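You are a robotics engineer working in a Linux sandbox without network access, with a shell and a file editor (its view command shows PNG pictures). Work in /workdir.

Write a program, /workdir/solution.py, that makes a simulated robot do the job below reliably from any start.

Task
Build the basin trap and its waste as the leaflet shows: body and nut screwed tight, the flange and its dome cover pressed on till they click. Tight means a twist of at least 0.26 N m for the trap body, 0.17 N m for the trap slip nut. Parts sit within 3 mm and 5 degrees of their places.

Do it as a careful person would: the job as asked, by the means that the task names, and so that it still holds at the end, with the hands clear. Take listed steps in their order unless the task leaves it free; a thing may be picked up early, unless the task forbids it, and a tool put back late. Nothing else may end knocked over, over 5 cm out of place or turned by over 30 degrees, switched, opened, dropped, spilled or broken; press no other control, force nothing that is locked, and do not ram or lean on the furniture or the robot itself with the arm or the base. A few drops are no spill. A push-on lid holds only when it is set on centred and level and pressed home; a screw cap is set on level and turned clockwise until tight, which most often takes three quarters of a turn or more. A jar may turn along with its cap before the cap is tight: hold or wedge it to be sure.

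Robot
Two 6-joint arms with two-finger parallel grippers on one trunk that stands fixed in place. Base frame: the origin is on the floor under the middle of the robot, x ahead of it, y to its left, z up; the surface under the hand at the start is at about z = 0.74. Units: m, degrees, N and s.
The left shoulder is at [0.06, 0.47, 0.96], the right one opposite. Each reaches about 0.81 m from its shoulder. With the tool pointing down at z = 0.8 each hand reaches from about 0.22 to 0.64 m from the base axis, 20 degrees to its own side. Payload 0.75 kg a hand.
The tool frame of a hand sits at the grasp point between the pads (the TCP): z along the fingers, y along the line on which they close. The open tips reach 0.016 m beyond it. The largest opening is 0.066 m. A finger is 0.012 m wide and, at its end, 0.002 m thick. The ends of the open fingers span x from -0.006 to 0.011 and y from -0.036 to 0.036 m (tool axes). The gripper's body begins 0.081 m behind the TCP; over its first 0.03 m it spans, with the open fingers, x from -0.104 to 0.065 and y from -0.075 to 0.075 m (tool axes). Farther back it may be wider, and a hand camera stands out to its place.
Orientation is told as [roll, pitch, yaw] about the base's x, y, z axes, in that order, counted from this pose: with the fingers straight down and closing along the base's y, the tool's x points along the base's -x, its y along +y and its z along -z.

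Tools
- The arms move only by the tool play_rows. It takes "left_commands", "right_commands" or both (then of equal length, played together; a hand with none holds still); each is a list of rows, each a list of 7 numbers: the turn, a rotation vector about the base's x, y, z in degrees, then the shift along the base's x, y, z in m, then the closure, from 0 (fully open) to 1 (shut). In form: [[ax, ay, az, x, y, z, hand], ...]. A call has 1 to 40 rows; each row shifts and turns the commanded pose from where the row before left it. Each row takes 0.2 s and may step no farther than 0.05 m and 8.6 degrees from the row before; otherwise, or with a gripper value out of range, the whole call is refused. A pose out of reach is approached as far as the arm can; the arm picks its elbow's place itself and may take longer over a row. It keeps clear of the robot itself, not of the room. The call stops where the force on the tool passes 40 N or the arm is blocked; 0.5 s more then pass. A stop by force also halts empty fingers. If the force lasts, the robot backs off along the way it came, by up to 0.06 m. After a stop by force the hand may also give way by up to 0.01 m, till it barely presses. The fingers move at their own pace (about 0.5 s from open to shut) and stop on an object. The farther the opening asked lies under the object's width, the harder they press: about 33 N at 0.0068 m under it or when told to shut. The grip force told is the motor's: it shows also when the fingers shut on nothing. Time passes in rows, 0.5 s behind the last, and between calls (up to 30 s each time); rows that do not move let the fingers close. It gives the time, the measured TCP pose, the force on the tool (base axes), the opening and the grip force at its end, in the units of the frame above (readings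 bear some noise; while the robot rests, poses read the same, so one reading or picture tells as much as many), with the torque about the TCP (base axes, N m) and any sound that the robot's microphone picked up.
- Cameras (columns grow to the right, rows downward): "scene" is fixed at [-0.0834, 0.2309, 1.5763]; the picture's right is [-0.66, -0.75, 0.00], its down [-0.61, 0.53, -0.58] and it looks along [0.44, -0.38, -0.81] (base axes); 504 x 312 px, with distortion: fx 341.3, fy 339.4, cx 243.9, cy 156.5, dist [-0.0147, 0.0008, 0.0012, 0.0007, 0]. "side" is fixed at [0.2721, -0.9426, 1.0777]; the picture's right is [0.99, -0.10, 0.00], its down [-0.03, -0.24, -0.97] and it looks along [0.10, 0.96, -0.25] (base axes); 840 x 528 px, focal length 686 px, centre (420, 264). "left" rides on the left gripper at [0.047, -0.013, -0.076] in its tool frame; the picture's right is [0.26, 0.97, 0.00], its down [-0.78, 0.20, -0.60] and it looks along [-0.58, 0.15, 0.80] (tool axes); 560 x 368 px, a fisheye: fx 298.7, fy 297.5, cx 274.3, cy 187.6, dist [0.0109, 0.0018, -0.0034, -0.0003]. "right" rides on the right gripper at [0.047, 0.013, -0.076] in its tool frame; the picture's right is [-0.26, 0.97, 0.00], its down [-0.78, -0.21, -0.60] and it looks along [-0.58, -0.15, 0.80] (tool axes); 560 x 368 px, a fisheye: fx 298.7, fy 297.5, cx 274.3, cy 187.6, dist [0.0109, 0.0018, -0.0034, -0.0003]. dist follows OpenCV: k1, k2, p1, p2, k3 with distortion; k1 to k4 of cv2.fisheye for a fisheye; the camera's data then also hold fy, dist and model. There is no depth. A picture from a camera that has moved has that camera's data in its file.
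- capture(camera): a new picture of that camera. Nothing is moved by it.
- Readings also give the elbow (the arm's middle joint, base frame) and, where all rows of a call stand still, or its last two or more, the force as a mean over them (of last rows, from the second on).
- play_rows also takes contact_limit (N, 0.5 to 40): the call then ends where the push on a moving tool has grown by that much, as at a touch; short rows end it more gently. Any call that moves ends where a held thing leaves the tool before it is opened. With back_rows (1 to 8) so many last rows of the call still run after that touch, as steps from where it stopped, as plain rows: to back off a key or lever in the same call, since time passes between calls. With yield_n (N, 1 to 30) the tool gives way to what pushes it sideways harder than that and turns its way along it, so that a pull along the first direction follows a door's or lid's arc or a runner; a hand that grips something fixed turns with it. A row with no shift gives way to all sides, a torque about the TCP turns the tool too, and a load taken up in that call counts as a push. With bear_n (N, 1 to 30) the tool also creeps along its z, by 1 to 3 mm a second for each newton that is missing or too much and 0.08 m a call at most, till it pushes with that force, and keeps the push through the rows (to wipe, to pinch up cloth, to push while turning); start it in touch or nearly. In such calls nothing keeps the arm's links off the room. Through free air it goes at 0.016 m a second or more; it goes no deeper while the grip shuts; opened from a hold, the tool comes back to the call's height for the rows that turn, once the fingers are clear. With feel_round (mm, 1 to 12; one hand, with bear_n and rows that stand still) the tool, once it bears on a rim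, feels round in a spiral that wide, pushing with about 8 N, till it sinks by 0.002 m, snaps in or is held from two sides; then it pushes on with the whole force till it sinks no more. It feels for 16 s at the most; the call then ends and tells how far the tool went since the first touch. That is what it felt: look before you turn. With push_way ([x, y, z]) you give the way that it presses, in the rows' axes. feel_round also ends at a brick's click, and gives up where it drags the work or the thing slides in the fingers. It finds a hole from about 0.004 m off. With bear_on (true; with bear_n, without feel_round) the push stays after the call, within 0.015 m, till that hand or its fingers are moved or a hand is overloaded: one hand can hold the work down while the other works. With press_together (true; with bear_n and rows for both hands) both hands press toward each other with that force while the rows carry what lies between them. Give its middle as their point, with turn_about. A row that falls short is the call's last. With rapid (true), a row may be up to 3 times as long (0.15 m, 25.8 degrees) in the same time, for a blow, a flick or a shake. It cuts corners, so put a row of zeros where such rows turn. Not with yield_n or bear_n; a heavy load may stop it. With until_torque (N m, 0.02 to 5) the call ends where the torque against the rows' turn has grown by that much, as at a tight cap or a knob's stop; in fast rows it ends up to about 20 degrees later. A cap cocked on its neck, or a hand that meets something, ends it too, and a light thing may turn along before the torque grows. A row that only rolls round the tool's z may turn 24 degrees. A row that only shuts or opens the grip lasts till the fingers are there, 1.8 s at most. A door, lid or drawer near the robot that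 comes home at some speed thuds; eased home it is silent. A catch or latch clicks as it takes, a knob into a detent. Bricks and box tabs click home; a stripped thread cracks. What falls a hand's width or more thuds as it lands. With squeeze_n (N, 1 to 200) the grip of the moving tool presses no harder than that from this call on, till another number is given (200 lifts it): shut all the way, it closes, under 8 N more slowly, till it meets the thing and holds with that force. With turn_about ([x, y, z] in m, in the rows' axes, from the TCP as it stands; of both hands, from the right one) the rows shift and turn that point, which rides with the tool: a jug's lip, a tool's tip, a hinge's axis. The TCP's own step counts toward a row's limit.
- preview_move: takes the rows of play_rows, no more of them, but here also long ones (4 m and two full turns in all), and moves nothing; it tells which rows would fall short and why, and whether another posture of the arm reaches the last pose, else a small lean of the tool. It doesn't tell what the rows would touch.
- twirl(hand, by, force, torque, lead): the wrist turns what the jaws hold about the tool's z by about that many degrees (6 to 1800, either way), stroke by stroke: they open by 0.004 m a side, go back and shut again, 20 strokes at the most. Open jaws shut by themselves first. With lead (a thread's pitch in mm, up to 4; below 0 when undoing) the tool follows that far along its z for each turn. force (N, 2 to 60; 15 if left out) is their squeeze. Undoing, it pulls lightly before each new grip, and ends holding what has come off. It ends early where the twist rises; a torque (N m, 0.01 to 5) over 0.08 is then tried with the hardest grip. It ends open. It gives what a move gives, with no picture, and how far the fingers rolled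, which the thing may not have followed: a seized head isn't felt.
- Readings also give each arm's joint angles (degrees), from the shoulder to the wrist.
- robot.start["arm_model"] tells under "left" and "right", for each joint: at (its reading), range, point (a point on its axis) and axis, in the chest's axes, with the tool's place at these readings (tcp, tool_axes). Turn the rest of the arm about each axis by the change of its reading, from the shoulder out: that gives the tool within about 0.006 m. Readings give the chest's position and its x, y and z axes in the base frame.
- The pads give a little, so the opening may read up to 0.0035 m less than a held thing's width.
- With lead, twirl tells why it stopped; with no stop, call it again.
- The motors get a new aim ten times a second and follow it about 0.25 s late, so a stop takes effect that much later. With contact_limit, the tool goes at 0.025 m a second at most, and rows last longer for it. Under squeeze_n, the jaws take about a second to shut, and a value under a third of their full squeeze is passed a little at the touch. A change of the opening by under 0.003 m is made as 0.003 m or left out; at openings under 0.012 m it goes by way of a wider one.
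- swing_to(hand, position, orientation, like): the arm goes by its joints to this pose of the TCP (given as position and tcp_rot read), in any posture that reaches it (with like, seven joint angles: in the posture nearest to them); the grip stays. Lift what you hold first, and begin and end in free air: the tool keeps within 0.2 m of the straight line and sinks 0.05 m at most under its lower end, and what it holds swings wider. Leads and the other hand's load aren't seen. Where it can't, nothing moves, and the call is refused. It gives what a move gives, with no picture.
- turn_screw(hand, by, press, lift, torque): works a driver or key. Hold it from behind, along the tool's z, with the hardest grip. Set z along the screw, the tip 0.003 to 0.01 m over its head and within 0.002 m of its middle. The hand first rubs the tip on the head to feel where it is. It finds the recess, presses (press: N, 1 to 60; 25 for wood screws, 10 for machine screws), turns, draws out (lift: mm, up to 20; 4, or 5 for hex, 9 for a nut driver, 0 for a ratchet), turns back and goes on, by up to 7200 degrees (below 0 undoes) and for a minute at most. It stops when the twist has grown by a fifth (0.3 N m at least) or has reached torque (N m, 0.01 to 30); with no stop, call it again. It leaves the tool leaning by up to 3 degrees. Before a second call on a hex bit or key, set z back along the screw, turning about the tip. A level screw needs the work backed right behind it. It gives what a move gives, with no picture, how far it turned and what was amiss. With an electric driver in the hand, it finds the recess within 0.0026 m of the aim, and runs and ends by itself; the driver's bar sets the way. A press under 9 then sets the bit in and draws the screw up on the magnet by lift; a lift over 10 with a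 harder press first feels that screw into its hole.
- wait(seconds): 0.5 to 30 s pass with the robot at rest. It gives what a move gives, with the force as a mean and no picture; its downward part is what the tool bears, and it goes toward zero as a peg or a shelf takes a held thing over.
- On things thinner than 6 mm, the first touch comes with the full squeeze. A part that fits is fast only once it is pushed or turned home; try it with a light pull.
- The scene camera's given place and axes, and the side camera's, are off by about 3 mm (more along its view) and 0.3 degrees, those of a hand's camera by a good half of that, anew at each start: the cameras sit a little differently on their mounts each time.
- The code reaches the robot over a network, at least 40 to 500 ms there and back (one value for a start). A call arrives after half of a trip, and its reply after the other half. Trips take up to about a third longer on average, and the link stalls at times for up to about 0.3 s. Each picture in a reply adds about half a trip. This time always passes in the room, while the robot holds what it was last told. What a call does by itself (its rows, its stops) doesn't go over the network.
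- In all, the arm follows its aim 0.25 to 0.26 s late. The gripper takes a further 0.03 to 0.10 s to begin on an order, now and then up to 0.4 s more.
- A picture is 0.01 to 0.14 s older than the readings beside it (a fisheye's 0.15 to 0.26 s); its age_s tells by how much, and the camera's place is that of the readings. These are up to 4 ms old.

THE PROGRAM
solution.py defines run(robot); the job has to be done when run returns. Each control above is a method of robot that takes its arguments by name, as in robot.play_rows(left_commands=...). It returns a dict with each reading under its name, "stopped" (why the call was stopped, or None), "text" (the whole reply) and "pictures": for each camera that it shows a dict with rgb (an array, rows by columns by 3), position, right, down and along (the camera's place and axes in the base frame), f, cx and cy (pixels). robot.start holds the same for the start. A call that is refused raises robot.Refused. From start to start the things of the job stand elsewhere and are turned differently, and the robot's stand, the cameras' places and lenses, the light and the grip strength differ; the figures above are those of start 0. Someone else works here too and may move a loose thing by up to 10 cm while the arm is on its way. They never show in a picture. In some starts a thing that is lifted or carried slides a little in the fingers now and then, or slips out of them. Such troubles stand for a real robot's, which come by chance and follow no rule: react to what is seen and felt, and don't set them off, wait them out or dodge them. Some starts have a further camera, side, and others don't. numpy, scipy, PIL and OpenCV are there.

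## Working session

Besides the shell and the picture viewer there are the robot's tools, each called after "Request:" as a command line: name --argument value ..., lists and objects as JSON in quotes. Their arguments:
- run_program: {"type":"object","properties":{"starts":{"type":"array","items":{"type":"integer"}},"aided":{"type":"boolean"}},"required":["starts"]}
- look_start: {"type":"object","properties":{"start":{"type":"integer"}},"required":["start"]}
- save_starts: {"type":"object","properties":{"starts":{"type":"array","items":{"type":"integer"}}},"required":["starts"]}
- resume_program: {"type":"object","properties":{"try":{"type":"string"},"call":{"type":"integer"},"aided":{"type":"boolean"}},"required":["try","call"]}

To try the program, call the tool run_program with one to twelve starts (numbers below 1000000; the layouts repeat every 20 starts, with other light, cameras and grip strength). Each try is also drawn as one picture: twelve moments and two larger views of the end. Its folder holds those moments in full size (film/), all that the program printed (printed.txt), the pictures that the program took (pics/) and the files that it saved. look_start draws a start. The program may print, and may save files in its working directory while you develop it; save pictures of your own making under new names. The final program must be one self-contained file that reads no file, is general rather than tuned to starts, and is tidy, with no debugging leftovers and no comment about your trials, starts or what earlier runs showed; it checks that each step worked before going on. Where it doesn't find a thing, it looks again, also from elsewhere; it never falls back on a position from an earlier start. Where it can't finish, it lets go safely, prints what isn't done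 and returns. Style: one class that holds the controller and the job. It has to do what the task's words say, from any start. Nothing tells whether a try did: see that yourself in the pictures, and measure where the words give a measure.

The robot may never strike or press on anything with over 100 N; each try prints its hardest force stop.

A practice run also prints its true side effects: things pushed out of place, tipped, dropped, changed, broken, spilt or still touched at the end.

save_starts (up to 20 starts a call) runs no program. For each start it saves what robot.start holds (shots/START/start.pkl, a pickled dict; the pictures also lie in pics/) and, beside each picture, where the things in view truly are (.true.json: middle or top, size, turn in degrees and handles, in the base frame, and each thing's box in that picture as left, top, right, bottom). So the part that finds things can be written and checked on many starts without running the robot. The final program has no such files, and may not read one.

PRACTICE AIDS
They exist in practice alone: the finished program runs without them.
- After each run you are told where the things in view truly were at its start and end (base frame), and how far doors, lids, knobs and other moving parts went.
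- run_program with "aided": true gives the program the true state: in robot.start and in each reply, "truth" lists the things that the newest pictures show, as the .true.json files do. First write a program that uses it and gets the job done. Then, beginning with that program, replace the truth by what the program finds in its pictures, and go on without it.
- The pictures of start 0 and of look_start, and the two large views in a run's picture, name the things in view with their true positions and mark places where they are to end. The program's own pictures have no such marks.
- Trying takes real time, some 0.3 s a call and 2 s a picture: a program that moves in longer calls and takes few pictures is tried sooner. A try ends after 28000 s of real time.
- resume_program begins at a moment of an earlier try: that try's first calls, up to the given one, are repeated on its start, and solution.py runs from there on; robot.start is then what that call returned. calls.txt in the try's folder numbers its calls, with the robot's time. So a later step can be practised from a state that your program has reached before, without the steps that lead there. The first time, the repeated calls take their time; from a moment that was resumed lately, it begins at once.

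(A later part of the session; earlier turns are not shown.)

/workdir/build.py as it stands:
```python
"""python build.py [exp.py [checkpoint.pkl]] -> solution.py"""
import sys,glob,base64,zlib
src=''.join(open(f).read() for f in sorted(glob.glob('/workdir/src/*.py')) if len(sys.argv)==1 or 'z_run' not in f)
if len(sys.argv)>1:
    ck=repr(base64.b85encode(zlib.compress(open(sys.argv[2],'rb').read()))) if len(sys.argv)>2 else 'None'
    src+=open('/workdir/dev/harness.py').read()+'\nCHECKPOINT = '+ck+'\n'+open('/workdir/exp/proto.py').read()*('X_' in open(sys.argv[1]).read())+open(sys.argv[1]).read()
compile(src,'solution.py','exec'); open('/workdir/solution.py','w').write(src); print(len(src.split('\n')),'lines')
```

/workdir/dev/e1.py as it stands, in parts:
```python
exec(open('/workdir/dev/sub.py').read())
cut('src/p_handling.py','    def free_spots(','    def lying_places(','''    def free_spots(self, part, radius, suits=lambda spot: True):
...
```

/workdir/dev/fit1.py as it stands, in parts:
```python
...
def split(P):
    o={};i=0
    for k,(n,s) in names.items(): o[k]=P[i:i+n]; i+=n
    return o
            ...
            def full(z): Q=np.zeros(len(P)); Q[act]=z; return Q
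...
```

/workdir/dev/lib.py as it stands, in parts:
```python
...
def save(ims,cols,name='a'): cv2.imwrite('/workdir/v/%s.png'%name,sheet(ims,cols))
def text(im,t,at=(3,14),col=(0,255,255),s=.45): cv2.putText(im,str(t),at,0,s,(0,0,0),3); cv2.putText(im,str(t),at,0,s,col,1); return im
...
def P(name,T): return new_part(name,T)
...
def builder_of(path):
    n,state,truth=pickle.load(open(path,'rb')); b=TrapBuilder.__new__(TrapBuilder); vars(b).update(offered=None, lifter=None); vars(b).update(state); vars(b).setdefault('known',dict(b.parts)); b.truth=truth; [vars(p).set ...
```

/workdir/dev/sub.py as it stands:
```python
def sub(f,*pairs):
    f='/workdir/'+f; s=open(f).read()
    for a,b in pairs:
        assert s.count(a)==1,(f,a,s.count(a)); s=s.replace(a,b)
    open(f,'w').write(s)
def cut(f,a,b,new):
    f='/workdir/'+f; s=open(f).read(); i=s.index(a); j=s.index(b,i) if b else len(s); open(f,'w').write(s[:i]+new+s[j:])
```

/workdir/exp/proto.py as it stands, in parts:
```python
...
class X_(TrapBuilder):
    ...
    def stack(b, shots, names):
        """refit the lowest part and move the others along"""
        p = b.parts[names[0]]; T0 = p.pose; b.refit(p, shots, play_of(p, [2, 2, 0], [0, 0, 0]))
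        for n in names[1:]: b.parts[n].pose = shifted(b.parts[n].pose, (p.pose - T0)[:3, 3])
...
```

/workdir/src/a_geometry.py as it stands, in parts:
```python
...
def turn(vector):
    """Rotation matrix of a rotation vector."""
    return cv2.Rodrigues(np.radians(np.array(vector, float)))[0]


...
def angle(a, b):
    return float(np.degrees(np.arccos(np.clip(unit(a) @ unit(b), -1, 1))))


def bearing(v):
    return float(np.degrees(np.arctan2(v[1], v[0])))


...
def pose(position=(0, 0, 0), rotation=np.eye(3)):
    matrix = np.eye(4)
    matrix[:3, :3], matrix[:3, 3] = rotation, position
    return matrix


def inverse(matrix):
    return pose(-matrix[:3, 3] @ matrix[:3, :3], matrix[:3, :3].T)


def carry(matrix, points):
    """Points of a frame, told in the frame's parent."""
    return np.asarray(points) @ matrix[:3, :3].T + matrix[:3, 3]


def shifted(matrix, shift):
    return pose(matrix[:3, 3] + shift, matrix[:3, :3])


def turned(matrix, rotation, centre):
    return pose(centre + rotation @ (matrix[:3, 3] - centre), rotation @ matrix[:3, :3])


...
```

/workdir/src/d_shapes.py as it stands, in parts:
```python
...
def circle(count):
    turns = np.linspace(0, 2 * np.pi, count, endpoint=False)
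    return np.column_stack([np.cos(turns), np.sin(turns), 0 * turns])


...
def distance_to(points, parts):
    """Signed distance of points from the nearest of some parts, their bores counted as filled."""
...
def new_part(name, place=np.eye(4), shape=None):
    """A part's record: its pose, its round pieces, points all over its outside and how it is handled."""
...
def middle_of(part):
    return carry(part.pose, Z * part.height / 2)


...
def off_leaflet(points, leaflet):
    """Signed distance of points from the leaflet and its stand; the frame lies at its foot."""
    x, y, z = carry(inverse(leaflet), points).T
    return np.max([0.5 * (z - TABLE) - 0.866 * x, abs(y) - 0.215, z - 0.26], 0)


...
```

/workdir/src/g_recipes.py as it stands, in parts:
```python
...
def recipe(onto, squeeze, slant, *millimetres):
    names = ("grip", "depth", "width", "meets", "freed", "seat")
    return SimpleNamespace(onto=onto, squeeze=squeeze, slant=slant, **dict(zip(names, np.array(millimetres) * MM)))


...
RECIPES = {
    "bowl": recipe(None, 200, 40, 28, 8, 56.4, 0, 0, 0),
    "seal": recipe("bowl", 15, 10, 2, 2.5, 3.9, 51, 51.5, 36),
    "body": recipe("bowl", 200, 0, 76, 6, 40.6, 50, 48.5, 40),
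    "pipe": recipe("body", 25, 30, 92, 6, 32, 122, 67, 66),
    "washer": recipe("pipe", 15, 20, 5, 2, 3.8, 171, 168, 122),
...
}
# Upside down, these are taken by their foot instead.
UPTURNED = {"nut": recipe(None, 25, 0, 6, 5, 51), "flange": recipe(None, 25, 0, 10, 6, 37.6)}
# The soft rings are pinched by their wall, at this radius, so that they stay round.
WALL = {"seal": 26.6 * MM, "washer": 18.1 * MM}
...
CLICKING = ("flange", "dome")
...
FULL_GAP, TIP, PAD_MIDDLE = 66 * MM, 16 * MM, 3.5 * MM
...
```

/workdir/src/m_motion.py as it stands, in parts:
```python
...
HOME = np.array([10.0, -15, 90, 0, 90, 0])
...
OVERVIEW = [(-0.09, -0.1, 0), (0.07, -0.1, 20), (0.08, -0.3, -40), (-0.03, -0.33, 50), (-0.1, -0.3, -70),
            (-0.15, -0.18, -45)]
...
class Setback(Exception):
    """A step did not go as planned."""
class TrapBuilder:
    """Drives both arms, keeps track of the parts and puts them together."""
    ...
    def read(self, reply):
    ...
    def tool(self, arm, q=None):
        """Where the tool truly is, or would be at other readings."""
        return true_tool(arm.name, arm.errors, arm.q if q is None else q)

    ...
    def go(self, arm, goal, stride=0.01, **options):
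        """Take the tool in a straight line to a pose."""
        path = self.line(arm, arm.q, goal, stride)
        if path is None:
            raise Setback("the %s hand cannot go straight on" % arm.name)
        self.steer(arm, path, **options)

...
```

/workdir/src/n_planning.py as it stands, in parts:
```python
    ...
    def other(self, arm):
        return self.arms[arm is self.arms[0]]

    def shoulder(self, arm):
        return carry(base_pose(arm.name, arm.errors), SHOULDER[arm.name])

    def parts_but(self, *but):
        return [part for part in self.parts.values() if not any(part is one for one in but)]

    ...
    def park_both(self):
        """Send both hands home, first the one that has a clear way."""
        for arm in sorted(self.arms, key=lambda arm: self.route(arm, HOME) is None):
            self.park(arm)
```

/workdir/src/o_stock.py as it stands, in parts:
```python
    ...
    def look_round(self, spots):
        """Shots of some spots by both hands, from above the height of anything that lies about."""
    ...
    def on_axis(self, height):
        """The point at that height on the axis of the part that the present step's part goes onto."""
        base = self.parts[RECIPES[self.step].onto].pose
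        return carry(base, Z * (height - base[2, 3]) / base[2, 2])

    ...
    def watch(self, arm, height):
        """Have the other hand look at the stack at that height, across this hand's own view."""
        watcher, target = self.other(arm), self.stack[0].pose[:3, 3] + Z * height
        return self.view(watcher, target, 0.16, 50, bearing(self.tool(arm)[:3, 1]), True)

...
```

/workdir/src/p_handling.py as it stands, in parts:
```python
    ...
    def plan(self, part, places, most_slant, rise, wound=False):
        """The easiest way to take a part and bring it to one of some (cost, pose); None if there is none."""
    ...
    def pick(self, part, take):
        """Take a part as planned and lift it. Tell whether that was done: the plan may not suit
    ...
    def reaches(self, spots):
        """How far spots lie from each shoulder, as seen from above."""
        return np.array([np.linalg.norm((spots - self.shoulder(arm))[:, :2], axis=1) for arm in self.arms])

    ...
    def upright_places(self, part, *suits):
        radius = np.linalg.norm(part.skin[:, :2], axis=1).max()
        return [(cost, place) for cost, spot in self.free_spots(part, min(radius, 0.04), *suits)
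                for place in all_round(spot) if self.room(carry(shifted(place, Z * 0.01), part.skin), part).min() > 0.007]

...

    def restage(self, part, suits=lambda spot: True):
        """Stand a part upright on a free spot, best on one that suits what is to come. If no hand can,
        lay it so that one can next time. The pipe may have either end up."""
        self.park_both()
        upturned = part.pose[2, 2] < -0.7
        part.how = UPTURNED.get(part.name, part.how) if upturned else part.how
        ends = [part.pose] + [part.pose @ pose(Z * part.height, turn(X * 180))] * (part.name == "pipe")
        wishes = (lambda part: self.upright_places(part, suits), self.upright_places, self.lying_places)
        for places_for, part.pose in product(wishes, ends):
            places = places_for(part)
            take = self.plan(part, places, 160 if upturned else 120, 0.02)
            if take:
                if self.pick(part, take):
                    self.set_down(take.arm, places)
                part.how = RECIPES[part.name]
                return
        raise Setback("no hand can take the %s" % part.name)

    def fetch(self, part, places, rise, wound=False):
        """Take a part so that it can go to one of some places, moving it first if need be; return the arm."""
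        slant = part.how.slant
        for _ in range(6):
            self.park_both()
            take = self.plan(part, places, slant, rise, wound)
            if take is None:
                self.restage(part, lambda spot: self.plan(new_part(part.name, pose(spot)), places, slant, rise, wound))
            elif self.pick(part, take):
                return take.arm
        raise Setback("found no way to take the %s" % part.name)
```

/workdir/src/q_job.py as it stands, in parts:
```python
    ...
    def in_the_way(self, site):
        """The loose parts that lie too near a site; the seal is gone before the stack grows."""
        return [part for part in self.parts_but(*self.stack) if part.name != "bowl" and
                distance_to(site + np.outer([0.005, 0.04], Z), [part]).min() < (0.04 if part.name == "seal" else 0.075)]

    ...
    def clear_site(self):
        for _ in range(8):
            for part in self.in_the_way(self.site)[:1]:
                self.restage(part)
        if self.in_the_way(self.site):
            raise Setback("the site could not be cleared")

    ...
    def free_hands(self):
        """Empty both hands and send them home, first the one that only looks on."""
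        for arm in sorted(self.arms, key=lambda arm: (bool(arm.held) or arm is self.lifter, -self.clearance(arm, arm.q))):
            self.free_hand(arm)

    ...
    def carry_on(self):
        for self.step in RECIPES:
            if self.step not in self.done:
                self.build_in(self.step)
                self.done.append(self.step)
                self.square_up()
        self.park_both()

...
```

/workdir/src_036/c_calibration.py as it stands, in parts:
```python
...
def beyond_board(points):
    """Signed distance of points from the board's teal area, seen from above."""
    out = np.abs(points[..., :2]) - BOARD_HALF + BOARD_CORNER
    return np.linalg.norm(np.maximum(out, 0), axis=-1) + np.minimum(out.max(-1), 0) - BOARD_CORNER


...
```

```bash
cd /workdir && cat > dev/dry.py <<'E'
"""planning-only whole job: python dev/dry.py seed0 seed1 [own]"""
exec(open('/workdir/dev/lib.py').read())
import traceback,copy
CK={}
for f in sorted(glob.glob('/workdir/runs/*/ck_01_bowl.pkl')): CK[int(f.split('start')[1].split('/')[0])%20]=f
def seek(*a,**k): return .2
def polish(*a,**k): return .2
class D(TrapBuilder):
    def say(s,*a): s.log.append(' '.join(map(str,a)))
    def sync(s):
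        for a in s.arms:
            if a.held: a.held.pose=s.tool(a)@a.hold
    def steer(s,arm,path,free=True,push=None): arm.q=arm.aim=np.array(path[-1]); s.sync()
    def swing(s,arm,q): arm.q=arm.aim=np.array(q); s.sync()
    def play(s,arm,aims,**k): pass
    def ease(s,arm): pass
    def set_grip(s,arm,gap,squeeze=200): arm.gap=gap
    def close_on(s,arm,part): arm.gap=part.how.width
    def look(s,arm): return SimpleNamespace(tool=s.tool(arm))
    def refit(s,part,shots,shift): return True
    def check_hold(s,arm,shot):
        if not getattr(arm,'noisy',None) is arm.source:
            arm.noisy=arm.source; r=s.rng; w=arm.held.name in WALL
            T=s.tool(arm); c=carry(T,Z*TIP); P_=shifted(turned(arm.held.pose,turn(T[:3,:3]@(r.normal(0,1,3)*[1.5 if w else .4,1,.3])),c),r.normal(0,.0005,3))
            arm.hold=inverse(T)@P_; s.sync()
    def set_down(s,arm,places):
        part=arm.held; TrapBuilder.set_down(s,arm,places)
        if part.pose[2,2]>.99: part.pose=pose(part.pose[:3,3]*[1,1,0],turn(Z*bearing(part.pose[:3,0])))
        else: part.pose=shifted(part.pose,Z*.0015)
        s.say('set',part.name,'%.0f'%angle(part.pose[:3,2],Z),(part.pose[:2,3]*1e3).round())
    def find_stack(s,*a): return .2
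    def search_stack(s,*a): pass
    def sight(s,arm): pass
    def dip(s,arm,point,target,depth): s.go(arm,shifted(s.tool(arm),target-Z*depth-carry(s.tool(arm),point)))
    def lower(s,arm,goal,most,until=None): s.go(arm,goal)
    def height_over_seat(s,part,shots):
        s.stack=[p for p in s.stack if p is not part]+[part]; return part.pose[2,3]-part.how.seat
    def inspect(s,arm,part):
        if part.name in('ring','nut'): part.pose=pose(s.on_axis(part.how.seat+(.009 if part.name=='nut' else .01)))
        if not s.watch(arm,part.how.seat+part.height): s.say('NOVIEW',part.name)
        return s.height_over_seat(part,0)
    def push_home(s,part,across=None):
        arm=TrapBuilder.push_home(s,part,across); s.pushes=getattr(s,'pushes',0)+1
        part.pose=pose(s.on_axis(part.how.seat+(.003 if across is None else 0)))
        if across is not None and part.name in CLICKING: s.clicked.add(part.name)
        return arm
    def wind(s,arm,part): return True
    def take_stock(s,*a):
        s.stack=[p for p in s.stack if p.name in s.done]
        if s.offered and s.offered not in s.done and s.stack and distance_to(s.parts[s.offered].pose[None,:3,3],s.stack)[0]<0: s.stack.append(s.parts[s.offered])
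        s.look_round(lambda side:[(np.array([x,side*y,0]),side*sw) for x,y,sw in OVERVIEW[:1]])
    def build_in(s,name):
        if name==s.move_at: s.displace()
        s.say(name+':'); TrapBuilder.build_in(s,name)
    def displace(s):
        s.move_at=None; p=s.parts[s.step]; T=p.pose
        for _ in range(50):
            d=s.rng.uniform(.03,.1)*circle(360)[s.rng.integers(360)]; p.pose=shifted(T,d)
            m=middle_of(p); 
            if beyond_board(m)<-.03 and beyond_board(middle_of(P(p.name,T)))<-.03 and fits(s,p): s.say('(moved',p.name,(m*1e3).round(),')'); return
        p.pose=T
def fits(b,p):
    pts=carry(p.pose,p.skin); others=b.parts_but(p)+b.fixtures*(p.name not in('seal','washer','ring'))
    return distance_to(pts,others).min()>.004 and off_leaflet(pts,b.leaflet).min()>.01
def make(seed,own):
    r=np.random.default_rng(seed); ls=sorted(CK); a=ls[seed%len(ls)]
    b=builder_of(CK[a]); b.__class__=D; b.rng=r; b.log=[]; b.move_at=None; desc='L%d'%a
    for arm in b.arms: arm.q=arm.aim=HOME.copy(); arm.gap=.066; arm.rows=0
    if not own:
        for name in ('bowl','body','pipe','nut','flange','basket','dome'):
            T=b.parts[name].pose
            for _ in range(6):
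                o=builder_of(CK[ls[r.integers(len(ls))]]).parts[name]; m=middle_of(o)
                free=beyond_board(m)<-.05
                b.parts[name].pose=turned(o.pose,turn(Z*r.uniform(-180,180)*(free and abs(o.pose[2,2])<.3)),m)
                if fits(b,b.parts[name]): break
            else: b.parts[name].pose=T
        if r.random()<.5: b.move_at=['bowl','body','pipe','nut','flange','basket','dome'][r.integers(7)]
    return b,desc
def dry(seed,own):
    b,desc=make(seed,own); t=time.time(); fails=[]
    for k in range(4):
        try:
            if k: b.free_hands(); b.take_stock()
            b.carry_on(); break
        except Exception as e:
            fails.append('%s: %s %s'%(b.step,e,[f.name for f in traceback.extract_tb(e.__traceback__)][-5:])); b.say('SETBACK')
    print(seed,desc,'OK' if len(b.done)==10 else 'FAIL','t%d'%(time.time()-t),'reach',b.reaches(b.site[None]).ravel() if b.site is not None else '',' '.join(b.log),*['\n     '+f for f in fails],flush=True)
    return b
if __name__=='__main__' and len(sys.argv)>2 and sys.argv[0].endswith('dry.py'):
    for seed in range(int(sys.argv[1]),int(sys.argv[2])): dry(seed,len(sys.argv)>3)
E
export OMP_NUM_THREADS=1 OPENBLAS_NUM_THREADS=1; (timeout 500 python dev/dry.py 0 10 own > v/dry_a.txt 2>&1 &) ; timeout 500 python dev/dry.py 10 19 own > v/dry_b.txt 2>&1; sleep 20; cat v/dry_a.txt v/dry_b.txt | cut -c1-420
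```

```text
0 L0 FAIL t61 reach [0.53 0.51] bowl: set nut 0 [ -52. -144.] set bowl 0 [-112.   60.] seal: NOVIEW seal body: pipe: washer: ring: SETBACK ring: SETBACK ring: SETBACK ring: SETBACK 
     ring: the ring would not go home ['dry', 'carry_on', 'build_in', 'build_in', 'seat'] 
     ring: the ring would not go home ['dry', 'carry_on', 'build_in', 'build_in', 'seat'] 
     ring: the ring would not go home ['dry', 'carry_on', 'build_in', 'build_in', 'seat'] 
     ring: the ring would not go home ['dry', 'carry_on', 'build_in', 'build_in', 'seat']
1 L1 FAIL t58 reach [0.53 0.57] bowl: set bowl 0 [-112.   12.] seal: body: set body 0 [ -16. -216.] pipe: washer: ring: SETBACK ring: SETBACK ring: SETBACK ring: SETBACK 
     ring: the ring would not go home ['dry', 'carry_on', 'build_in', 'build_in', 'seat'] 
     ring: the ring would not go home ['dry', 'carry_on', 'build_in', 'build_in', 'seat'] 
     ring: the ring would not go home ['dry', 'carry_on', 'build_in', 'build_in', 'seat'] 
     ring: the ring would not go home ['dry', 'carry_on', 'build_in', 'build_in', 'seat']
2 L2 FAIL t61 reach [0.52 0.53] bowl: set bowl 0 [-76.   0.] seal: NOVIEW seal body: set body 0 [ 20. 120.] pipe: washer: ring: SETBACK ring: SETBACK ring: SETBACK ring: SETBACK 
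     ring: the ring would not go home ['dry', 'carry_on', 'build_in', 'build_in', 'seat'] 
     ring: the ring would not go home ['dry', 'carry_on', 'build_in', 'build_in', 'seat'] 
     ring: the ring would not go home ['dry', 'carry_on', 'build_in', 'build_in', 'seat'] 
     ring: the ring would not go home ['dry', 'carry_on', 'build_in', 'build_in', 'seat']
3 L3 FAIL t57 reach [0.52 0.57] bowl: set bowl 0 [-112.   24.] seal: body: set body 0 [  44. -216.] pipe: washer: ring: SETBACK ring: SETBACK ring: SETBACK ring: SETBACK 
     ring: the ring would not go home ['dry', 'carry_on', 'build_in', 'build_in', 'seat'] 
     ring: the ring would not go home ['dry', 'carry_on', 'build_in', 'build_in', 'seat'] 
     ring: the ring would not go home ['dry', 'carry_on', 'build_in', 'build_in', 'seat'] 
     ring: the ring would not go home ['dry', 'carry_on', 'build_in', 'build_in', 'seat']
4 L4 FAIL t56 reach [0.58 0.52] bowl: set nut 0 [-112.   24.] set bowl 0 [-112. -108.] seal: body: set body 0 [  -4. -204.] pipe: washer: ring: SETBACK ring: SETBACK ring: SETBACK ring: SETBACK 
     ring: the ring would not go home ['dry', 'carry_on', 'build_in', 'build_in', 'seat'] 
     ring: the ring would not go home ['dry', 'carry_on', 'build_in', 'build_in', 'seat'] 
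     ring: the ring would not go home ['dry', 'carry_on', 'build_in', 'build_in', 'seat'] 
     ring: the ring would not go home ['dry', 'carry_on', 'build_in', 'build_in', 'seat']
5 L5 FAIL t63 reach [0.52 0.52] bowl: set bowl 0 [-112.  -84.] seal: body: set body 0 [-112. -216.] pipe: washer: ring: SETBACK ring: SETBACK ring: SETBACK ring: SETBACK 
     ring: the ring would not go home ['dry', 'carry_on', 'build_in', 'build_in', 'seat'] 
     ring: the ring would not go home ['dry', 'carry_on', 'build_in', 'build_in', 'seat'] 
     ring: the ring would not go home ['dry', 'carry_on', 'build_in', 'build_in', 'seat'] 
     ring: the ring would not go home ['dry', 'carry_on', 'build_in', 'build_in', 'seat']
6 L6 FAIL t59 reach [0.54 0.58] bowl: set bowl 0 [-112.   72.] seal: body: set body 0 [ -88. -132.] pipe: washer: ring: SETBACK ring: SETBACK ring: SETBACK ring: SETBACK 
     ring: the ring would not go home ['dry', 'carry_on', 'build_in', 'build_in', 'seat'] 
     ring: the ring would not go home ['dry', 'carry_on', 'build_in', 'build_in', 'seat'] 
     ring: the ring would not go home ['dry', 'carry_on', 'build_in', 'build_in', 'seat'] 
     ring: the ring would not go home ['dry', 'carry_on', 'build_in', 'build_in', 'seat']
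7 L8 FAIL t57 reach [0.52 0.53] bowl: set bowl 0 [-112.   48.] seal: body: SETBACK body: SETBACK body: set body 0 [ -52. -144.] pipe: washer: ring: SETBACK ring: SETBACK 
     body: the body cannot be brought to its place as it is held ['fetch', 'restage', 'set_down', 'set_down', 'bring'] 
     body: the body cannot be brought to its place as it is held ['fetch', 'restage', 'set_down', 'set_down', 'bring'] 
     ring: the ring would not go home ['dry', 'carry_on', 'build_in', 'build_in', 'seat'] 
     ring: the ring would not go home ['dry', 'carry_on', 'build_in', 'build_in', 'seat']
10 L11 FAIL t58 reach [0.56 0.52] bowl: set bowl 0 [-112.  -36.] seal: body: set body 0 [ -28. -144.] pipe: washer: ring: SETBACK ring: SETBACK ring: SETBACK ring: SETBACK 
     ring: the ring would not go home ['dry', 'carry_on', 'build_in', 'build_in', 'seat'] 
     ring: the ring would not go home ['dry', 'carry_on', 'build_in', 'build_in', 'seat'] 
     ring: the ring would not go home ['dry', 'carry_on', 'build_in', 'build_in', 'seat'] 
     ring: the ring would not go home ['dry', 'carry_on', 'build_in', 'build_in', 'seat']
11 L12 FAIL t58 reach [0.58 0.46] bowl: set bowl 0 [-112.   72.] seal: body: set body 0 [-112. -204.] pipe: washer: ring: SETBACK ring: SETBACK ring: SETBACK ring: SETBACK 
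     ring: the ring would not go home ['dry', 'carry_on', 'build_in', 'build_in', 'seat'] 
     ring: the ring would not go home ['dry', 'carry_on', 'build_in', 'build_in', 'seat'] 
     ring: the ring would not go home ['dry', 'carry_on', 'build_in', 'build_in', 'seat'] 
     ring: the ring would not go home ['dry', 'carry_on', 'build_in', 'build_in', 'seat']
12 L13 FAIL t56 reach [0.56 0.52] bowl: set bowl 0 [-112.  -84.] seal: body: set body 0 [   8. -216.] pipe: washer: ring: SETBACK ring: SETBACK ring: SETBACK ring: SETBACK 
     ring: the ring would not go home ['dry', 'carry_on', 'build_in', 'build_in', 'seat'] 
     ring: the ring would not go home ['dry', 'carry_on', 'build_in', 'build_in', 'seat'] 
     ring: the ring would not go home ['dry', 'carry_on', 'build_in', 'build_in', 'seat'] 
     ring: the ring would not go home ['dry', 'carry_on', 'build_in', 'build_in', 'seat']
13 L14 FAIL t54 reach [0.63 0.52] bowl: set nut 0 [ -40. -228.] set bowl 0 [-112.  -24.] seal: body: set body 0 [-112. -156.] pipe: washer: ring: SETBACK ring: SETBACK ring: SETBACK ring: SETBACK 
     ring: the ring would not go home ['dry', 'carry_on', 'build_in', 'build_in', 'seat'] 
     ring: the ring would not go home ['dry', 'carry_on', 'build_in', 'build_in', 'seat'] 
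     ring: the ring would not go home ['dry', 'carry_on', 'build_in', 'build_in', 'seat'] 
     ring: the ring would not go home ['dry', 'carry_on', 'build_in', 'build_in', 'seat']
14 L15 FAIL t57 reach [0.57 0.52] bowl: set bowl 0 [-112.   60.] seal: body: set body 0 [-40. -72.] pipe: washer: ring: SETBACK ring: SETBACK ring: SETBACK ring: SETBACK 
     ring: the ring would not go home ['dry', 'carry_on', 'build_in', 'build_in', 'seat'] 
     ring: the ring would not go home ['dry', 'carry_on', 'build_in', 'build_in', 'seat'] 
     ring: the ring would not go home ['dry', 'carry_on', 'build_in', 'build_in', 'seat'] 
     ring: the ring would not go home ['dry', 'carry_on', 'build_in', 'build_in', 'seat']
15 L16 FAIL t57 reach [0.59 0.53] bowl: set nut 0 [-112. -228.] set bowl 0 [-112.  -96.] seal: body: set body 0 [  -4. -216.] pipe: washer: ring: SETBACK ring: SETBACK ring: SETBACK ring: SETBACK 
     ring: the ring would not go home ['dry', 'carry_on', 'build_in', 'build_in', 'seat'] 
     ring: the ring would not go home ['dry', 'carry_on', 'build_in', 'build_in', 'seat'] 
     ring: the ring would not go home ['dry', 'carry_on', 'build_in', 'build_in', 'seat'] 
     ring: the ring would not go home ['dry', 'carry_on', 'build_in', 'build_in', 'seat']
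16 L17 FAIL t53 reach [0.52 0.57] bowl: set bowl 0 [-112.   12.] seal: body: set body 0 [-112. -204.] pipe: washer: ring: SETBACK ring: SETBACK ring: SETBACK ring: SETBACK 
     ring: the ring would not go home ['dry', 'carry_on', 'build_in', 'build_in', 'seat'] 
     ring: the ring would not go home ['dry', 'carry_on', 'build_in', 'build_in', 'seat'] 
     ring: the ring would not go home ['dry', 'carry_on', 'build_in', 'build_in', 'seat'] 
     ring: the ring would not go home ['dry', 'carry_on', 'build_in', 'build_in', 'seat']
17 L18 FAIL t58 reach [0.51 0.53] bowl: set bowl 0 [-112.  -48.] seal: body: set body 0 [ -16. -204.] pipe: washer: ring: SETBACK ring: SETBACK ring: SETBACK ring: SETBACK 
     ring: the ring would not go home ['dry', 'carry_on', 'build_in', 'build_in', 'seat'] 
     ring: the ring would not go home ['dry', 'carry_on', 'build_in', 'build_in', 'seat'] 
     ring: the ring would not go home ['dry', 'carry_on', 'build_in', 'build_in', 'seat'] 
     ring: the ring would not go home ['dry', 'carry_on', 'build_in', 'build_in', 'seat']
```

```bash
cd /workdir && pkill -f dry.py; python - <<'E'
exec(open('/workdir/dev/sub.py').read())
sub('dev/dry.py',("if part.name in('ring','nut'): part.pose","if part.name in('ring','nut') and part.pose[2,3]>part.how.seat+.012: part.pose"))
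E
export OMP_NUM_THREADS=1 OPENBLAS_NUM_THREADS=1; nohup python dev/dry.py 100 130 > v/dry_a.txt 2>&1 &
cd /workdir; export OMP_NUM_THREADS=1 OPENBLAS_NUM_THREADS=1; nohup python dev/dry.py 130 160 > v/dry_b.txt 2>&1 &
sleep 570; cat v/dry_a.txt v/dry_b.txt | cut -c1-420
```

```text
100 L5 OK t50 reach [0.52 0.52] bowl: set bowl 0 [-112.  -84.] seal: (moved body [   5. -128.   41.] ) body: pipe: set pipe 0 [20. 96.] washer: ring: nut: flange: basket: dome:
101 L6 OK t44 reach [0.6  0.52] bowl: set bowl 0 [-112.    0.] seal: body: set body 0 [  8. 156.] set body 0 [-112. -216.] pipe: washer: ring: nut: flange: basket: dome:
102 L8 OK t45 reach [0.5  0.55] bowl: set bowl 0 [-112.   72.] seal: body: pipe: washer: ring: nut: flange: basket: dome:
103 L9 OK t40 reach [0.55 0.51] bowl: seal: body: pipe: washer: ring: (moved nut [-107. -143.   12.] ) nut: flange: basket: dome:
104 L10 OK t55 reach [0.52 0.53] bowl: set bowl 0 [-112.   48.] seal: (moved body [ 25. -85.  27.] ) body: set body 0 [ -28. -216.] pipe: washer: ring: nut: flange: basket: dome:
105 L11 OK t47 reach [0.56 0.52] bowl: set nut 0 [-112. -156.] set bowl 0 [-112.  -36.] seal: (moved body [  29. -162.   41.] ) body: pipe: washer: ring: nut: flange: basket: dome:
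106 L12 OK t59 reach [0.58 0.46] bowl: set bowl 0 [-112.   72.] seal: body: set body 0 [ -64. -144.] pipe: washer: ring: nut: flange: basket: dome:
107 L13 OK t53 reach [0.56 0.52] bowl: set nut 0 [-112.   36.] set bowl 0 [-112.  -84.] seal: body: set body 0 [-112. -216.] pipe: washer: ring: nut: flange: basket: dome:
108 L14 OK t40 reach [0.63 0.52] bowl: set bowl 0 [-112.  -24.] seal: body: set body 0 [  -4. -180.] pipe: washer: ring: nut: flange: basket: dome:
109 L15 OK t44 reach [0.57 0.52] bowl: set bowl 0 [-112.   60.] seal: (moved body [  59. -190.   41.] ) body: pipe: washer: ring: nut: flange: basket: dome:
110 L16 OK t51 reach [0.52 0.6 ] (moved bowl [11. 70. 25.] ) bowl: set bowl 0 [-112.  -12.] seal: body: set body 0 [  8. 156.] pipe: washer: ring: nut: flange: basket: dome:
130 L17 OK t44 reach [0.52 0.57] bowl: set bowl 0 [-112.   12.] seal: body: set body 0 [-112. -216.] pipe: washer: ring: nut: flange: basket: dome:
131 L18 OK t52 reach [0.48 0.56] bowl: set bowl 0 [-112.  -12.] seal: body: set body 0 [ -40. -216.] pipe: set pipe 0 [ 20. 108.] washer: ring: (moved nut [-45. -43.  12.] ) nut: flange: basket: dome:
132 L19 FAIL t17 reach [0.52 0.57] bowl: set nut 0 [ 20. 108.] set bowl 0 [-112.  -84.] seal: body: SETBACK body: SETBACK body: SETBACK body: SETBACK 
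     body: no hand can take the body ['build_in', 'build_in', 'mount', 'fetch', 'restage'] 
     body: no hand can take the body ['build_in', 'build_in', 'mount', 'fetch', 'restage'] 
     body: no hand can take the body ['build_in', 'build_in', 'mount', 'fetch', 'restage'] 
     body: no hand can take the body ['build_in', 'build_in', 'mount', 'fetch', 'restage']
133 L0 FAIL t21 reach [0.53 0.51] bowl: set bowl 0 [-112.   60.] seal: NOVIEW seal body: SETBACK body: SETBACK body: SETBACK body: SETBACK 
     body: no hand can take the body ['build_in', 'build_in', 'mount', 'fetch', 'restage'] 
     body: no hand can take the body ['build_in', 'build_in', 'mount', 'fetch', 'restage'] 
     body: no hand can take the body ['build_in', 'build_in', 'mount', 'fetch', 'restage'] 
     body: no hand can take the body ['build_in', 'build_in', 'mount', 'fetch', 'restage']
134 L1 OK t51 reach [0.53 0.57] bowl: set nut 0 [-112. -192.] set bowl 0 [-112.   12.] seal: body: set body 0 [  -4. -216.] pipe: washer: ring: nut: flange: basket: dome:
135 L2 OK t65 reach [0.5  0.55] bowl: set bowl 0 [-76.  24.] seal: body: set body 0 [ -52. -204.] pipe: washer: ring: nut: flange: basket: dome:
136 L3 OK t55 reach [0.52 0.57] bowl: set bowl 0 [-112.   24.] seal: body: set body 0 [ -28. -216.] pipe: washer: ring: nut: flange: basket: dome:
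137 L4 OK t48 reach [0.52 0.57] bowl: set bowl 0 [-112.  -48.] seal: body: set body 0 [ -64. -216.] pipe: washer: ring: (moved nut [ -36. -145.   12.] ) nut: flange: basket: dome:
138 L5 OK t65 reach [0.52 0.52] bowl: set nut 0 [ 20. 108.] set bowl 0 [-112.  -84.] seal: (moved body [ 60. -79.  41.] ) body: set body 0 [   8. -216.] pipe: washer: ring: nut: flange: basket: dome:
139 L6 OK t44 reach [0.6  0.52] bowl: set bowl 0 [-112.    0.] seal: body: set body 0 [-100. -216.] pipe: washer: ring: nut: flange: basket: dome:
140 L8 OK t49 reach [0.51 0.54] bowl: set bowl 0 [-112.   60.] seal: body: pipe: washer: ring: nut: flange: basket: dome:
141 L9 OK t46 reach [0.52 0.55] bowl: set bowl 0 [-112.   60.] seal: body: pipe: washer: ring: nut: flange: basket: dome:
```

```bash
cd /workdir && cat > dev/t_dry.py <<'E'
exec(open('/workdir/dev/dry.py').read())
def topview(b,size=2.0):
    im=np.full((int(.6*1000*size/2),int(.9*1000*size/2),3),255,np.uint8); k=500*size
    uv=lambda p:(int((.45-p[1])*k),int((.36-p[0])*k))
    g=np.mgrid[-.24:.36:.004,-.45:.45:.004].reshape(2,-1).T; g=np.c_[g,np.zeros(len(g))]
    for p in g[beyond_board(g)<0]: cv2.circle(im,uv(p),2,(200,220,190),-1)
    for z,c in((.01,(150,150,255)),(.1,(200,200,255))):
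        for p in g[off_leaflet(g+Z*z,b.leaflet)<0]: cv2.circle(im,uv(p),1,c,-1)
    for part in b.fixtures+b.parts_but():
        for p in carry(part.pose,part.skin): cv2.circle(im,uv(p),1,(0,0,0) if part.name in RECIPES else (150,100,0),-1)
        if part.name in RECIPES: cv2.putText(im,part.name,uv(carry(part.pose,Z*part.height)),0,.45,(0,0,255),1)
    for arm in b.arms:
        for r in (.5,.6): cv2.circle(im,uv(b.shoulder(arm)),int(r*k),(0,160,0),1)
    return im
if sys.argv[0].endswith('t_dry.py'):
    ims=[]
    for seed in map(int,sys.argv[1:]):
        b=dry(seed,False); ims.append(text(topview(b,1.5),seed))
    save(ims,2)
E
export OMP_NUM_THREADS=1 OPENBLAS_NUM_THREADS=1; python dev/t_dry.py 132 133 | cut -c1-200
```

```text
132 L19 FAIL t28 reach [0.52 0.57] bowl: set nut 0 [ 20. 108.] set bowl 0 [-112.  -84.] seal: body: SETBACK body: SETBACK body: SETBACK body: SETBACK 
     body: no hand can take the body ['build_in', 'build_in', 'mount', 'fetch', 'restage'] 
     body: no hand can take the body ['build_in', 'build_in', 'mount', 'fetch', 'restage'] 
     body: no hand can take the body ['build_in', 'build_in', 'mount', 'fetch', 'restage'] 
     body: no hand can take the body ['build_in', 'build_in', 'mount', 'fetch', 'restage']
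132 L19 FAIL t28 reach [0.52 0.57] bowl: set nut 0 [ 20. 108.] set bowl 0 [-112.  -84.] seal: body: SETBACK body: SETBACK body: SETBACK body: SETBACK 
     body: no hand can take the body ['build_in', 'build_in', 'mount', 'fetch', 'restage'] 
     body: no hand can take the body ['build_in', 'build_in', 'mount', 'fetch', 'restage'] 
     body: no hand can take the body ['build_in', 'build_in', 'mount', 'fetch', 'restage'] 
     body: no hand can take the body ['build_in', 'build_in', 'mount', 'fetch', 'restage']
133 L0 FAIL t36 reach [0.53 0.51] bowl: set bowl 0 [-112.   60.] seal: NOVIEW seal body: SETBACK body: SETBACK body: SETBACK body: SETBACK 
     body: no hand can take the body ['build_in', 'build_in', 'mount', 'fetch', 'restage'] 
     body: no hand can take the body ['build_in', 'build_in', 'mount', 'fetch', 'restage'] 
     body: no hand can take the body ['build_in', 'build_in', 'mount', 'fetch', 'restage'] 
     body: no hand can take the body ['build_in', 'build_in', 'mount', 'fetch', 'restage']
```

View /workdir/v/a.png

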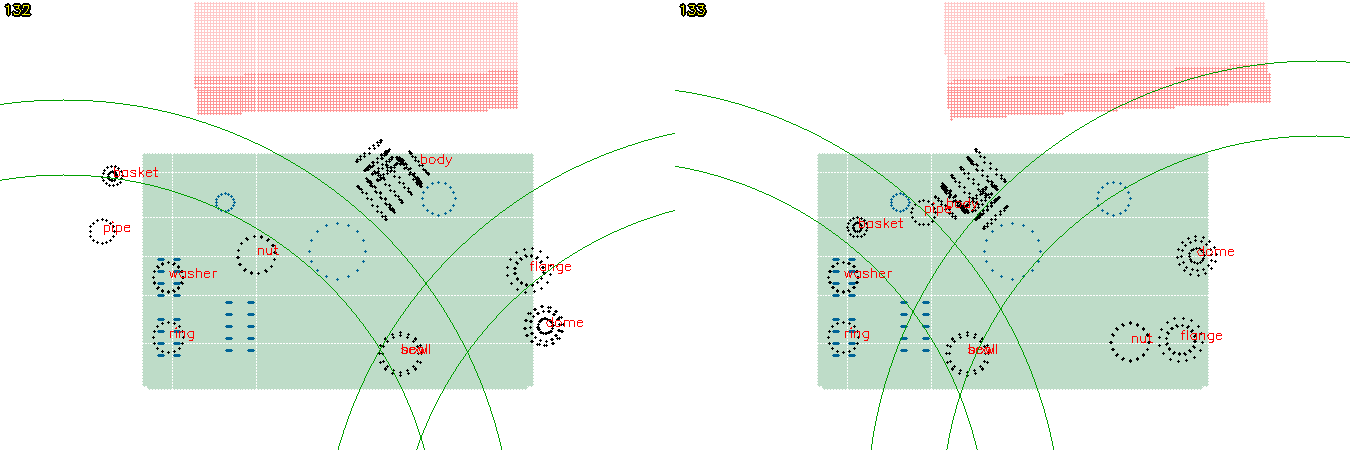

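```bash
cd /workdir && sed -n 1,104p src/d_shapes.py; sleep 480; cat v/dry_a.txt v/dry_b.txt | grep -c OK;  cat v/dry_a.txt v/dry_b.txt | grep -A1 "FAIL\|SETBACK" | cut -c1-300
```

```text
# ------------------------------------------------------------------ shapes

def lathe(tubes, rims=(), frame=np.eye(4)):
    """A round piece, given in mm: tubes as (bore, radius, foot, top), visible rims as (radius, height)."""
    return SimpleNamespace(tubes=np.array(tubes) * MM, rims=np.reshape(rims, (-1, 2)) * MM, frame=frame)


# Each part's frame lies in the middle of its foot, with z up as the part is built in.
SHAPES = {
    "bowl": [lathe([(0, 28.2, 0, 4), (21.1, 28.2, 4, 36.5), (21.1, 24.5, 36.5, 50)],
                   [(21.1, 50), (24.6, 49.9), (28.1, 36.5), (27.9, 0.7)])],
    "seal": [lathe([(24.7, 28.6, 0, 4)], [(24.9, 3.8), (28.5, 3.4), (24.8, 0.5), (28.3, 0.4)])],
    "body": [lathe([(24.7, 29.2, 0, 15), (17.6, 25.9, 15, 64), (17.6, 23.3, 64, 67), (17.6, 20.3, 67, 82)],
                   [(17.6, 81.9), (20.5, 81.9), (20, 68.3), (29.1, 15), (29.2, 0.3), (24.7, 0)]),
             lathe([(14.5, 17.9, 18, 39), (15.2, 21.6, 39, 55.5)], [(21.1, 39), (20.4, 55.4), (15.2, 55.6)],
                   pose([0, 0, 0.042], turn(Y * 90)))],
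    "pipe": [lathe([(13.7, 16, 0, 105)], [(13.7, 105), (16, 105), (13.7, 0), (16, 0)])],
    "washer": [lathe([(16.2, 19.3, 0, 3.5), (16.2, 20, 3.5, 7)], [(16.1, 7), (20.1, 6.8), (16.2, 0.3), (19, 0.2)])],
    "ring": [lathe([(16.3, 20.3, 0, 3)], [(16.3, 3), (20.3, 2.8), (16.3, 0), (20.3, 0.2)])],
    "nut": [lathe([(21, 25.5, 0, 21), (16.4, 24.4, 21, 24)], [(16.4, 24), (24.2, 24), (25.5, 0), (21, 0)])],
    "flange": [lathe([(16.3, 18.8, 0, 18), (13.7, 20, 18, 43), (15.9, 29.2, 43, 46)],
                     [(28.4, 45.9), (16, 46), (13.7, 43.2), (29, 43.2), (13.7, 18), (20.2, 18.3), (18.8, 0), (16.3, 0)])],
    "basket": [lathe([(0, 13, 0, 2), (11.6, 13, 2, 14), (0, 5.8, 2, 38)], [(13, 0.6), (13, 14), (11.6, 14), (5.5, 38.1)])],
    "dome": [lathe([(0, 25.9, 0, 8.3), (0, 20, 8.3, 12), (0, 10, 12, 15)], [(25.9, 8.3), (25.8, 0)])],
    "nest": [lathe([(29.5, 37, 0, 9)], [(29.5, 9), (37, 9), (37, 0)])],
    "stub": [lathe([(0, 22, 0, 10)], [(22, 10), (22, 0)])],
    "peg": [lathe([(0, 12, 0, 18)], [(12, 18), (12, 0)])],
    "long rails": [lathe([(0, 3.5, -32, 32)], frame=pose([0, y, 0.0035], turn(Y * 90))) for y in (-0.0145, 0.0145)],
    "short rails": [lathe([(0, 3.5, -24, 24)], frame=pose([0, y, 0.0035], turn(Y * 90))) for y in (-0.0105, 0.0105)],
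}


def circle(count):
    turns = np.linspace(0, 2 * np.pi, count, endpoint=False)
    return np.column_stack([np.cos(turns), np.sin(turns), 0 * turns])


def pieces(parts):
    """Each round piece of some parts, with its pose."""
    return [(piece, part.pose @ piece.frame) for part in parts for piece in part.pieces]


def edges_of(part, eye, spacing):
    """Points on a part's rims and on the sides of its walls as seen from an eye, and their ways along."""
    points, ways = [], []
    for piece, frame in pieces([part]):
        own_points, own_ways = [], []
        for radius, height in piece.rims:
            spokes = circle(int(6.3 * radius / spacing) + 4)
            own_points.append(spokes * radius + Z * height)
            own_ways.append(np.cross(Z, spokes))
        toward = carry(inverse(frame), eye) * [1, 1, 0]
        for _, radius, foot, top in piece.tubes:
            share = min(radius / np.linalg.norm(toward), 1)
            heights = np.arange(foot + spacing / 2, top - spacing / 2, spacing / np.sqrt(1.05 - share**2))
            for side in (-1, 1):
                spoke = share * unit(toward) + side * np.sqrt(1 - share**2) * np.cross(Z, unit(toward))
                own_points.append(spoke * radius + np.outer(heights, Z))
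                own_ways.append(np.outer(heights * 0 + 1, Z))
        points.append(carry(frame, np.vstack(own_points)))
        ways.append(np.vstack(own_ways) @ frame[:3, :3].T)
    return np.vstack(points), np.vstack(ways)


def hidden(points, eye, parts, skin=0.7 * MM):
    """Which points these parts hide from an eye."""
    result = np.zeros(len(points), bool)
    for piece, frame in pieces(parts):
        start = carry(inverse(frame), points)
        way = carry(inverse(frame), eye) - start + 1e-9
        bore, radius, foot, top = piece.tubes.T[..., None]
        ends = np.clip(np.sort([(foot + skin / 2 - start[:, 2]) / way[:, 2],
                                (top - skin / 2 - start[:, 2]) / way[:, 2]], 0), 0, 1)
        nearest = np.clip(-np.sum(start[:, :2] * way[:, :2], 1) / np.sum(way[:, :2]**2, 1), *ends)
        off = np.linalg.norm(start[:, :2] + np.array([*ends, nearest])[..., None] * way[:, :2], axis=-1)
        result |= ((ends[1] > ends[0]) & (off[2] < radius - skin) & (off.max(0) > bore + skin)).any(0)
    return result


def distance_to(points, parts):
    """Signed distance of points from the nearest of some parts, their bores counted as filled."""
    result = np.full(len(points), 1.0)
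    for piece, frame in pieces(parts):
        local = carry(inverse(frame), points)
        _, radius, foot, top = piece.tubes.T[..., None]
        out = np.hypot(local[:, 0], local[:, 1]) - radius
        over = np.maximum(foot - local[:, 2], local[:, 2] - top)
        apart = np.hypot(np.maximum(out, 0), np.maximum(over, 0)) + np.minimum(np.maximum(out, over), 0)
        result = np.minimum(result, apart.min(0))
    return result


def solid(points, part):
    """Which points, told in a part's own frame, lie in its walls."""
    result = np.zeros(len(points), bool)
    for piece in part.pieces:
        x, y, z = carry(inverse(piece.frame), points).T
        bore, radius, foot, top = piece.tubes.T[..., None]
        result |= ((np.hypot(x, y) > bore) & (np.hypot(x, y) < radius) & (z > foot) & (z < top)).any(0)
    return result


48
132 L19 FAIL t17 reach [0.52 0.57] bowl: set nut 0 [ 20. 108.] set bowl 0 [-112.  -84.] seal: body: SETBACK body: SETBACK body: SETBACK body: SETBACK 
     body: no hand can take the body ['build_in', 'build_in', 'mount', 'fetch', 'restage'] 
--
133 L0 FAIL t21 reach [0.53 0.51] bowl: set bowl 0 [-112.   60.] seal: NOVIEW seal body: SETBACK body: SETBACK body: SETBACK body: SETBACK 
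     body: no hand can take the body ['build_in', 'build_in', 'mount', 'fetch', 'restage'] 
```

```bash
cd /workdir && cat > dev/e1.py <<'E'
exec(open('/workdir/dev/sub.py').read())
cut('src/p_handling.py','    def restage(',None,'''    def restage(self, part, suits=lambda spot: True):
        """Stand a part upright on a free spot, best on one that suits what is to come. If no hand can,
        lay it so that one can next time. The pipe may have either end up. Tell whether a way was found."""
        self.park_both()
        usual, upturned = part.how, part.pose[2, 2] < -0.7
        holds = [(usual, 120)] * (not upturned) + [(BY_THE_FOOT.get(part.name, usual), 160)]
        wishes = (lambda part: self.upright_places(part, suits), self.upright_places, self.lying_places)
        ends = [part.pose] + [part.pose @ pose(Z * part.height, turn(X * 180))] * (part.name == "pipe")
        for (part.how, most_slant), places_for, part.pose in product(holds, wishes, ends):
            places = places_for(part)
            take = self.plan(part, places, most_slant, 0.02)
            if take:
                if self.pick(part, take):
                    self.set_down(take.arm, places)
                break
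        part.how = usual
        return take is not None

    def make_room(self, part):
        """Move away one of the loose parts that crowd a part; tell whether a way was found."""
        skin = carry(part.pose, part.skin)
        crowd = [(distance_to(skin, [other]).min(), other.name) for other in self.parts_but(part, *self.stack)
                 if other.height > 0.01]
        return any(self.restage(self.parts[name], lambda spot: distance_to(spot[None], [part])[0] > 0.1)
                   for distance, name in sorted(crowd) if distance < 0.06)

    def fetch(self, part, places, rise, wound=False):
        """Take a part so that it can go to one of some places, moving it first if need be; return the arm."""
        def plan_for(candidate):
            return self.plan(candidate, places, candidate.how.slant, rise, wound)

        for _ in range(6):
            self.park_both()
            take = plan_for(part)
            if take:
                if self.pick(part, take):
                    return take.arm
            elif not (self.restage(part, lambda spot: plan_for(new_part(part.name, pose(spot)))) or self.make_room(part)):
                break
        raise Setback("found no way to take the %s" % part.name)
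''')
sub('src/g_recipes.py',('''# Upside down, these are taken by their foot instead.
UPTURNED = {"nut": recipe(None, 25, 0, 6, 5, 51), "flange": recipe(None, 25, 0, 10, 6, 37.6)}
''','''# Where their usual grip is out of reach, these are moved by their foot.
BY_THE_FOOT = {"body": recipe(None, 200, 0, 8, 6, 58.4), "nut": recipe(None, 25, 0, 6, 5, 51),
               "flange": recipe(None, 25, 0, 10, 6, 37.6)}
'''))
sub('src/q_job.py',('''            for part in self.in_the_way(self.site)[:1]:
                self.restage(part)
''','''            if not any(self.restage(part) for part in self.in_the_way(self.site)):
                break
'''))
E
python dev/e1.py; sleep 100; cat v/dry_a.txt v/dry_b.txt | grep -c OK;  cat v/dry_a.txt v/dry_b.txt | grep -A1 "FAIL\|SETBACK" | cut -c1-300; pkill -f dry.py; export OMP_NUM_THREADS=1 OPENBLAS_NUM_THREADS=1; python dev/dry.py 132 134 & python dev/upt.py; wait
```

```text
52
132 L19 FAIL t17 reach [0.52 0.57] bowl: set nut 0 [ 20. 108.] set bowl 0 [-112.  -84.] seal: body: SETBACK body: SETBACK body: SETBACK body: SETBACK 
     body: no hand can take the body ['build_in', 'build_in', 'mount', 'fetch', 'restage'] 
--
133 L0 FAIL t21 reach [0.53 0.51] bowl: set bowl 0 [-112.   60.] seal: NOVIEW seal body: SETBACK body: SETBACK body: SETBACK body: SETBACK 
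     body: no hand can take the body ['build_in', 'build_in', 'mount', 'fetch', 'restage'] 
--
156 L4 FAIL t14 reach [0.52 0.57] (moved bowl [-92. -15.  25.] ) bowl: set bowl 0 [-112.  -48.] seal: body: SETBACK body: SETBACK body: SETBACK body: SETBACK 
     body: no hand can take the body ['build_in', 'build_in', 'mount', 'fetch', 'restage'] 
132 L19 OK t63 reach [0.52 0.57] bowl: set nut 0 [ 20. 108.] set bowl 0 [-112.  -84.] seal: body: set body 94 [-86.  16.] set body 0 [-76.  36.] pipe: washer: ring: nut: flange: basket: dome:
133 L0 OK t59 reach [0.53 0.51] bowl: set bowl 0 [-112.   60.] seal: NOVIEW seal body: set body 94 [ 26. -80.] set body 0 [  -4. -108.] pipe: washer: ring: nut: flange: basket: dome:
flange [-0.034, -0.185, 0] right slant 110 lean 70 cost 7 -> tilt 78 at [-109. -151.   20.] | right slant 40 lean 45 cost 23 -> tilt 0 at [-112. -216.    0.] | t12
flange [0.06, 0.09, 0] right slant 120 lean 60 cost 15 -> tilt 78 at [-107. -213.   20.] | right slant 40 lean 45 cost 23 -> tilt 0 at [-112. -216.    0.] | t6
flange [-0.04, 0.31, -0.008] t9
nut [-0.034, -0.185, 0] right slant 120 lean 60 cost 8 -> tilt 90 at [ -79. -208.   26.] | right slant 40 lean 50 cost 17 -> tilt 0 at [-112. -228.    0.] | t8
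nut [0.06, 0.09, 0] t7
nut [-0.04, 0.31, -0.008] t8
bowl [-0.034, -0.185, 0] right slant 120 lean 60 cost 10 -> tilt 90 at [ -45. -188.   28.] | right slant 40 lean 50 cost 14 -> tilt 0 at [-112. -216.    0.] | t4
bowl [0.06, 0.09, 0] right slant 130 lean 50 cost 27 -> tilt 90 at [ -94. -211.   28.] | right slant 40 lean 56 cost 26 -> tilt 0 at [-112. -216.    0.] | t3
bowl [-0.04, 0.31, -0.008] t8
body [-0.034, -0.185, 0] right slant 110 lean 70 cost 11 -> tilt 94 at [  -4. -197.   30.] | right slant 40 lean 54 cost 13 -> tilt 0 at [-112.   24.   -0.] | t5
body [0.06, 0.09, 0] left slant 120 lean 60 cost 10 -> tilt 94 at [-74.   8.  30.] | left slant 80 lean 14 cost 10 -> tilt 0 at [-112.   24.    0.] | t12
body [-0.04, 0.31, -0.008] left slant 120 lean 60 cost 7 -> tilt 94 at [-97. -14.  30.] | left slant 40 lean 56 cost 15 -> tilt 0 at [-112.   24.    0.] | t11
dome [-0.034, -0.185, 0] right slant 120 lean 60 cost 19 -> tilt 90 at [-131. -115.   26.] | right slant 90 lean 0 cost 1 -> tilt 90 at [-131. -115.   26.] | right slant 90 lean 0 cost 1 -> tilt 90 at [-131. -115.   26.] | t21
dome [0.06, 0.09, 0] right slant 130 lean 50 cost 17 -> tilt 90 at [-130. -175.   26.] | right slant 90 lean 0 cost 1 -> tilt 90 at [-131. -115.   26.] | right slant 90 lean 0 cost 1 -> tilt 90 at [-131. -115.   26.] | t17
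dome [-0.04, 0.31, -0.008] t12
```

```bash
cd /workdir && export OMP_NUM_THREADS=1 OPENBLAS_NUM_THREADS=1; python dev/dry.py 156 157 & python dev/dry.py 15 16 own; wait; python build.py; python -m pyflakes solution.py 2>&1 | head; awk 'length>120' solution.py | wc -l; awk 'length>120{print FILENAME": "FNR": "length}' src/*.py; grep -n "print(" solution.py
```

```text
156 L4 OK t57 reach [0.52 0.57] (moved bowl [-92. -15.  25.] ) bowl: set bowl 0 [-112.  -48.] seal: body: set body 94 [  15. -189.] set body 0 [ -16. -216.] pipe: washer: ring: nut: flange: basket: dome:
15 L16 OK t79 reach [0.59 0.53] bowl: set nut 0 [-112. -228.] set bowl 0 [-112.  -96.] seal: body: set body 0 [  -4. -216.] pipe: washer: ring: nut: flange: basket: set basket 0 [-124.   36.] dome:
2027 lines
python3.13: No module named pyflakes
7
src/d_shapes.py: 24: 122
src/d_shapes.py: 25: 123
src/f_finding.py: 174: 125
src/f_finding.py: 209: 122
src/p_handling.py: 122: 122
src/p_handling.py: 176: 122
src/q_job.py: 310: 122
2018:                print("Setback:", setback)
2021:        print("Not done:", ", ".join(name for name in RECIPES if name not in self.done))
```

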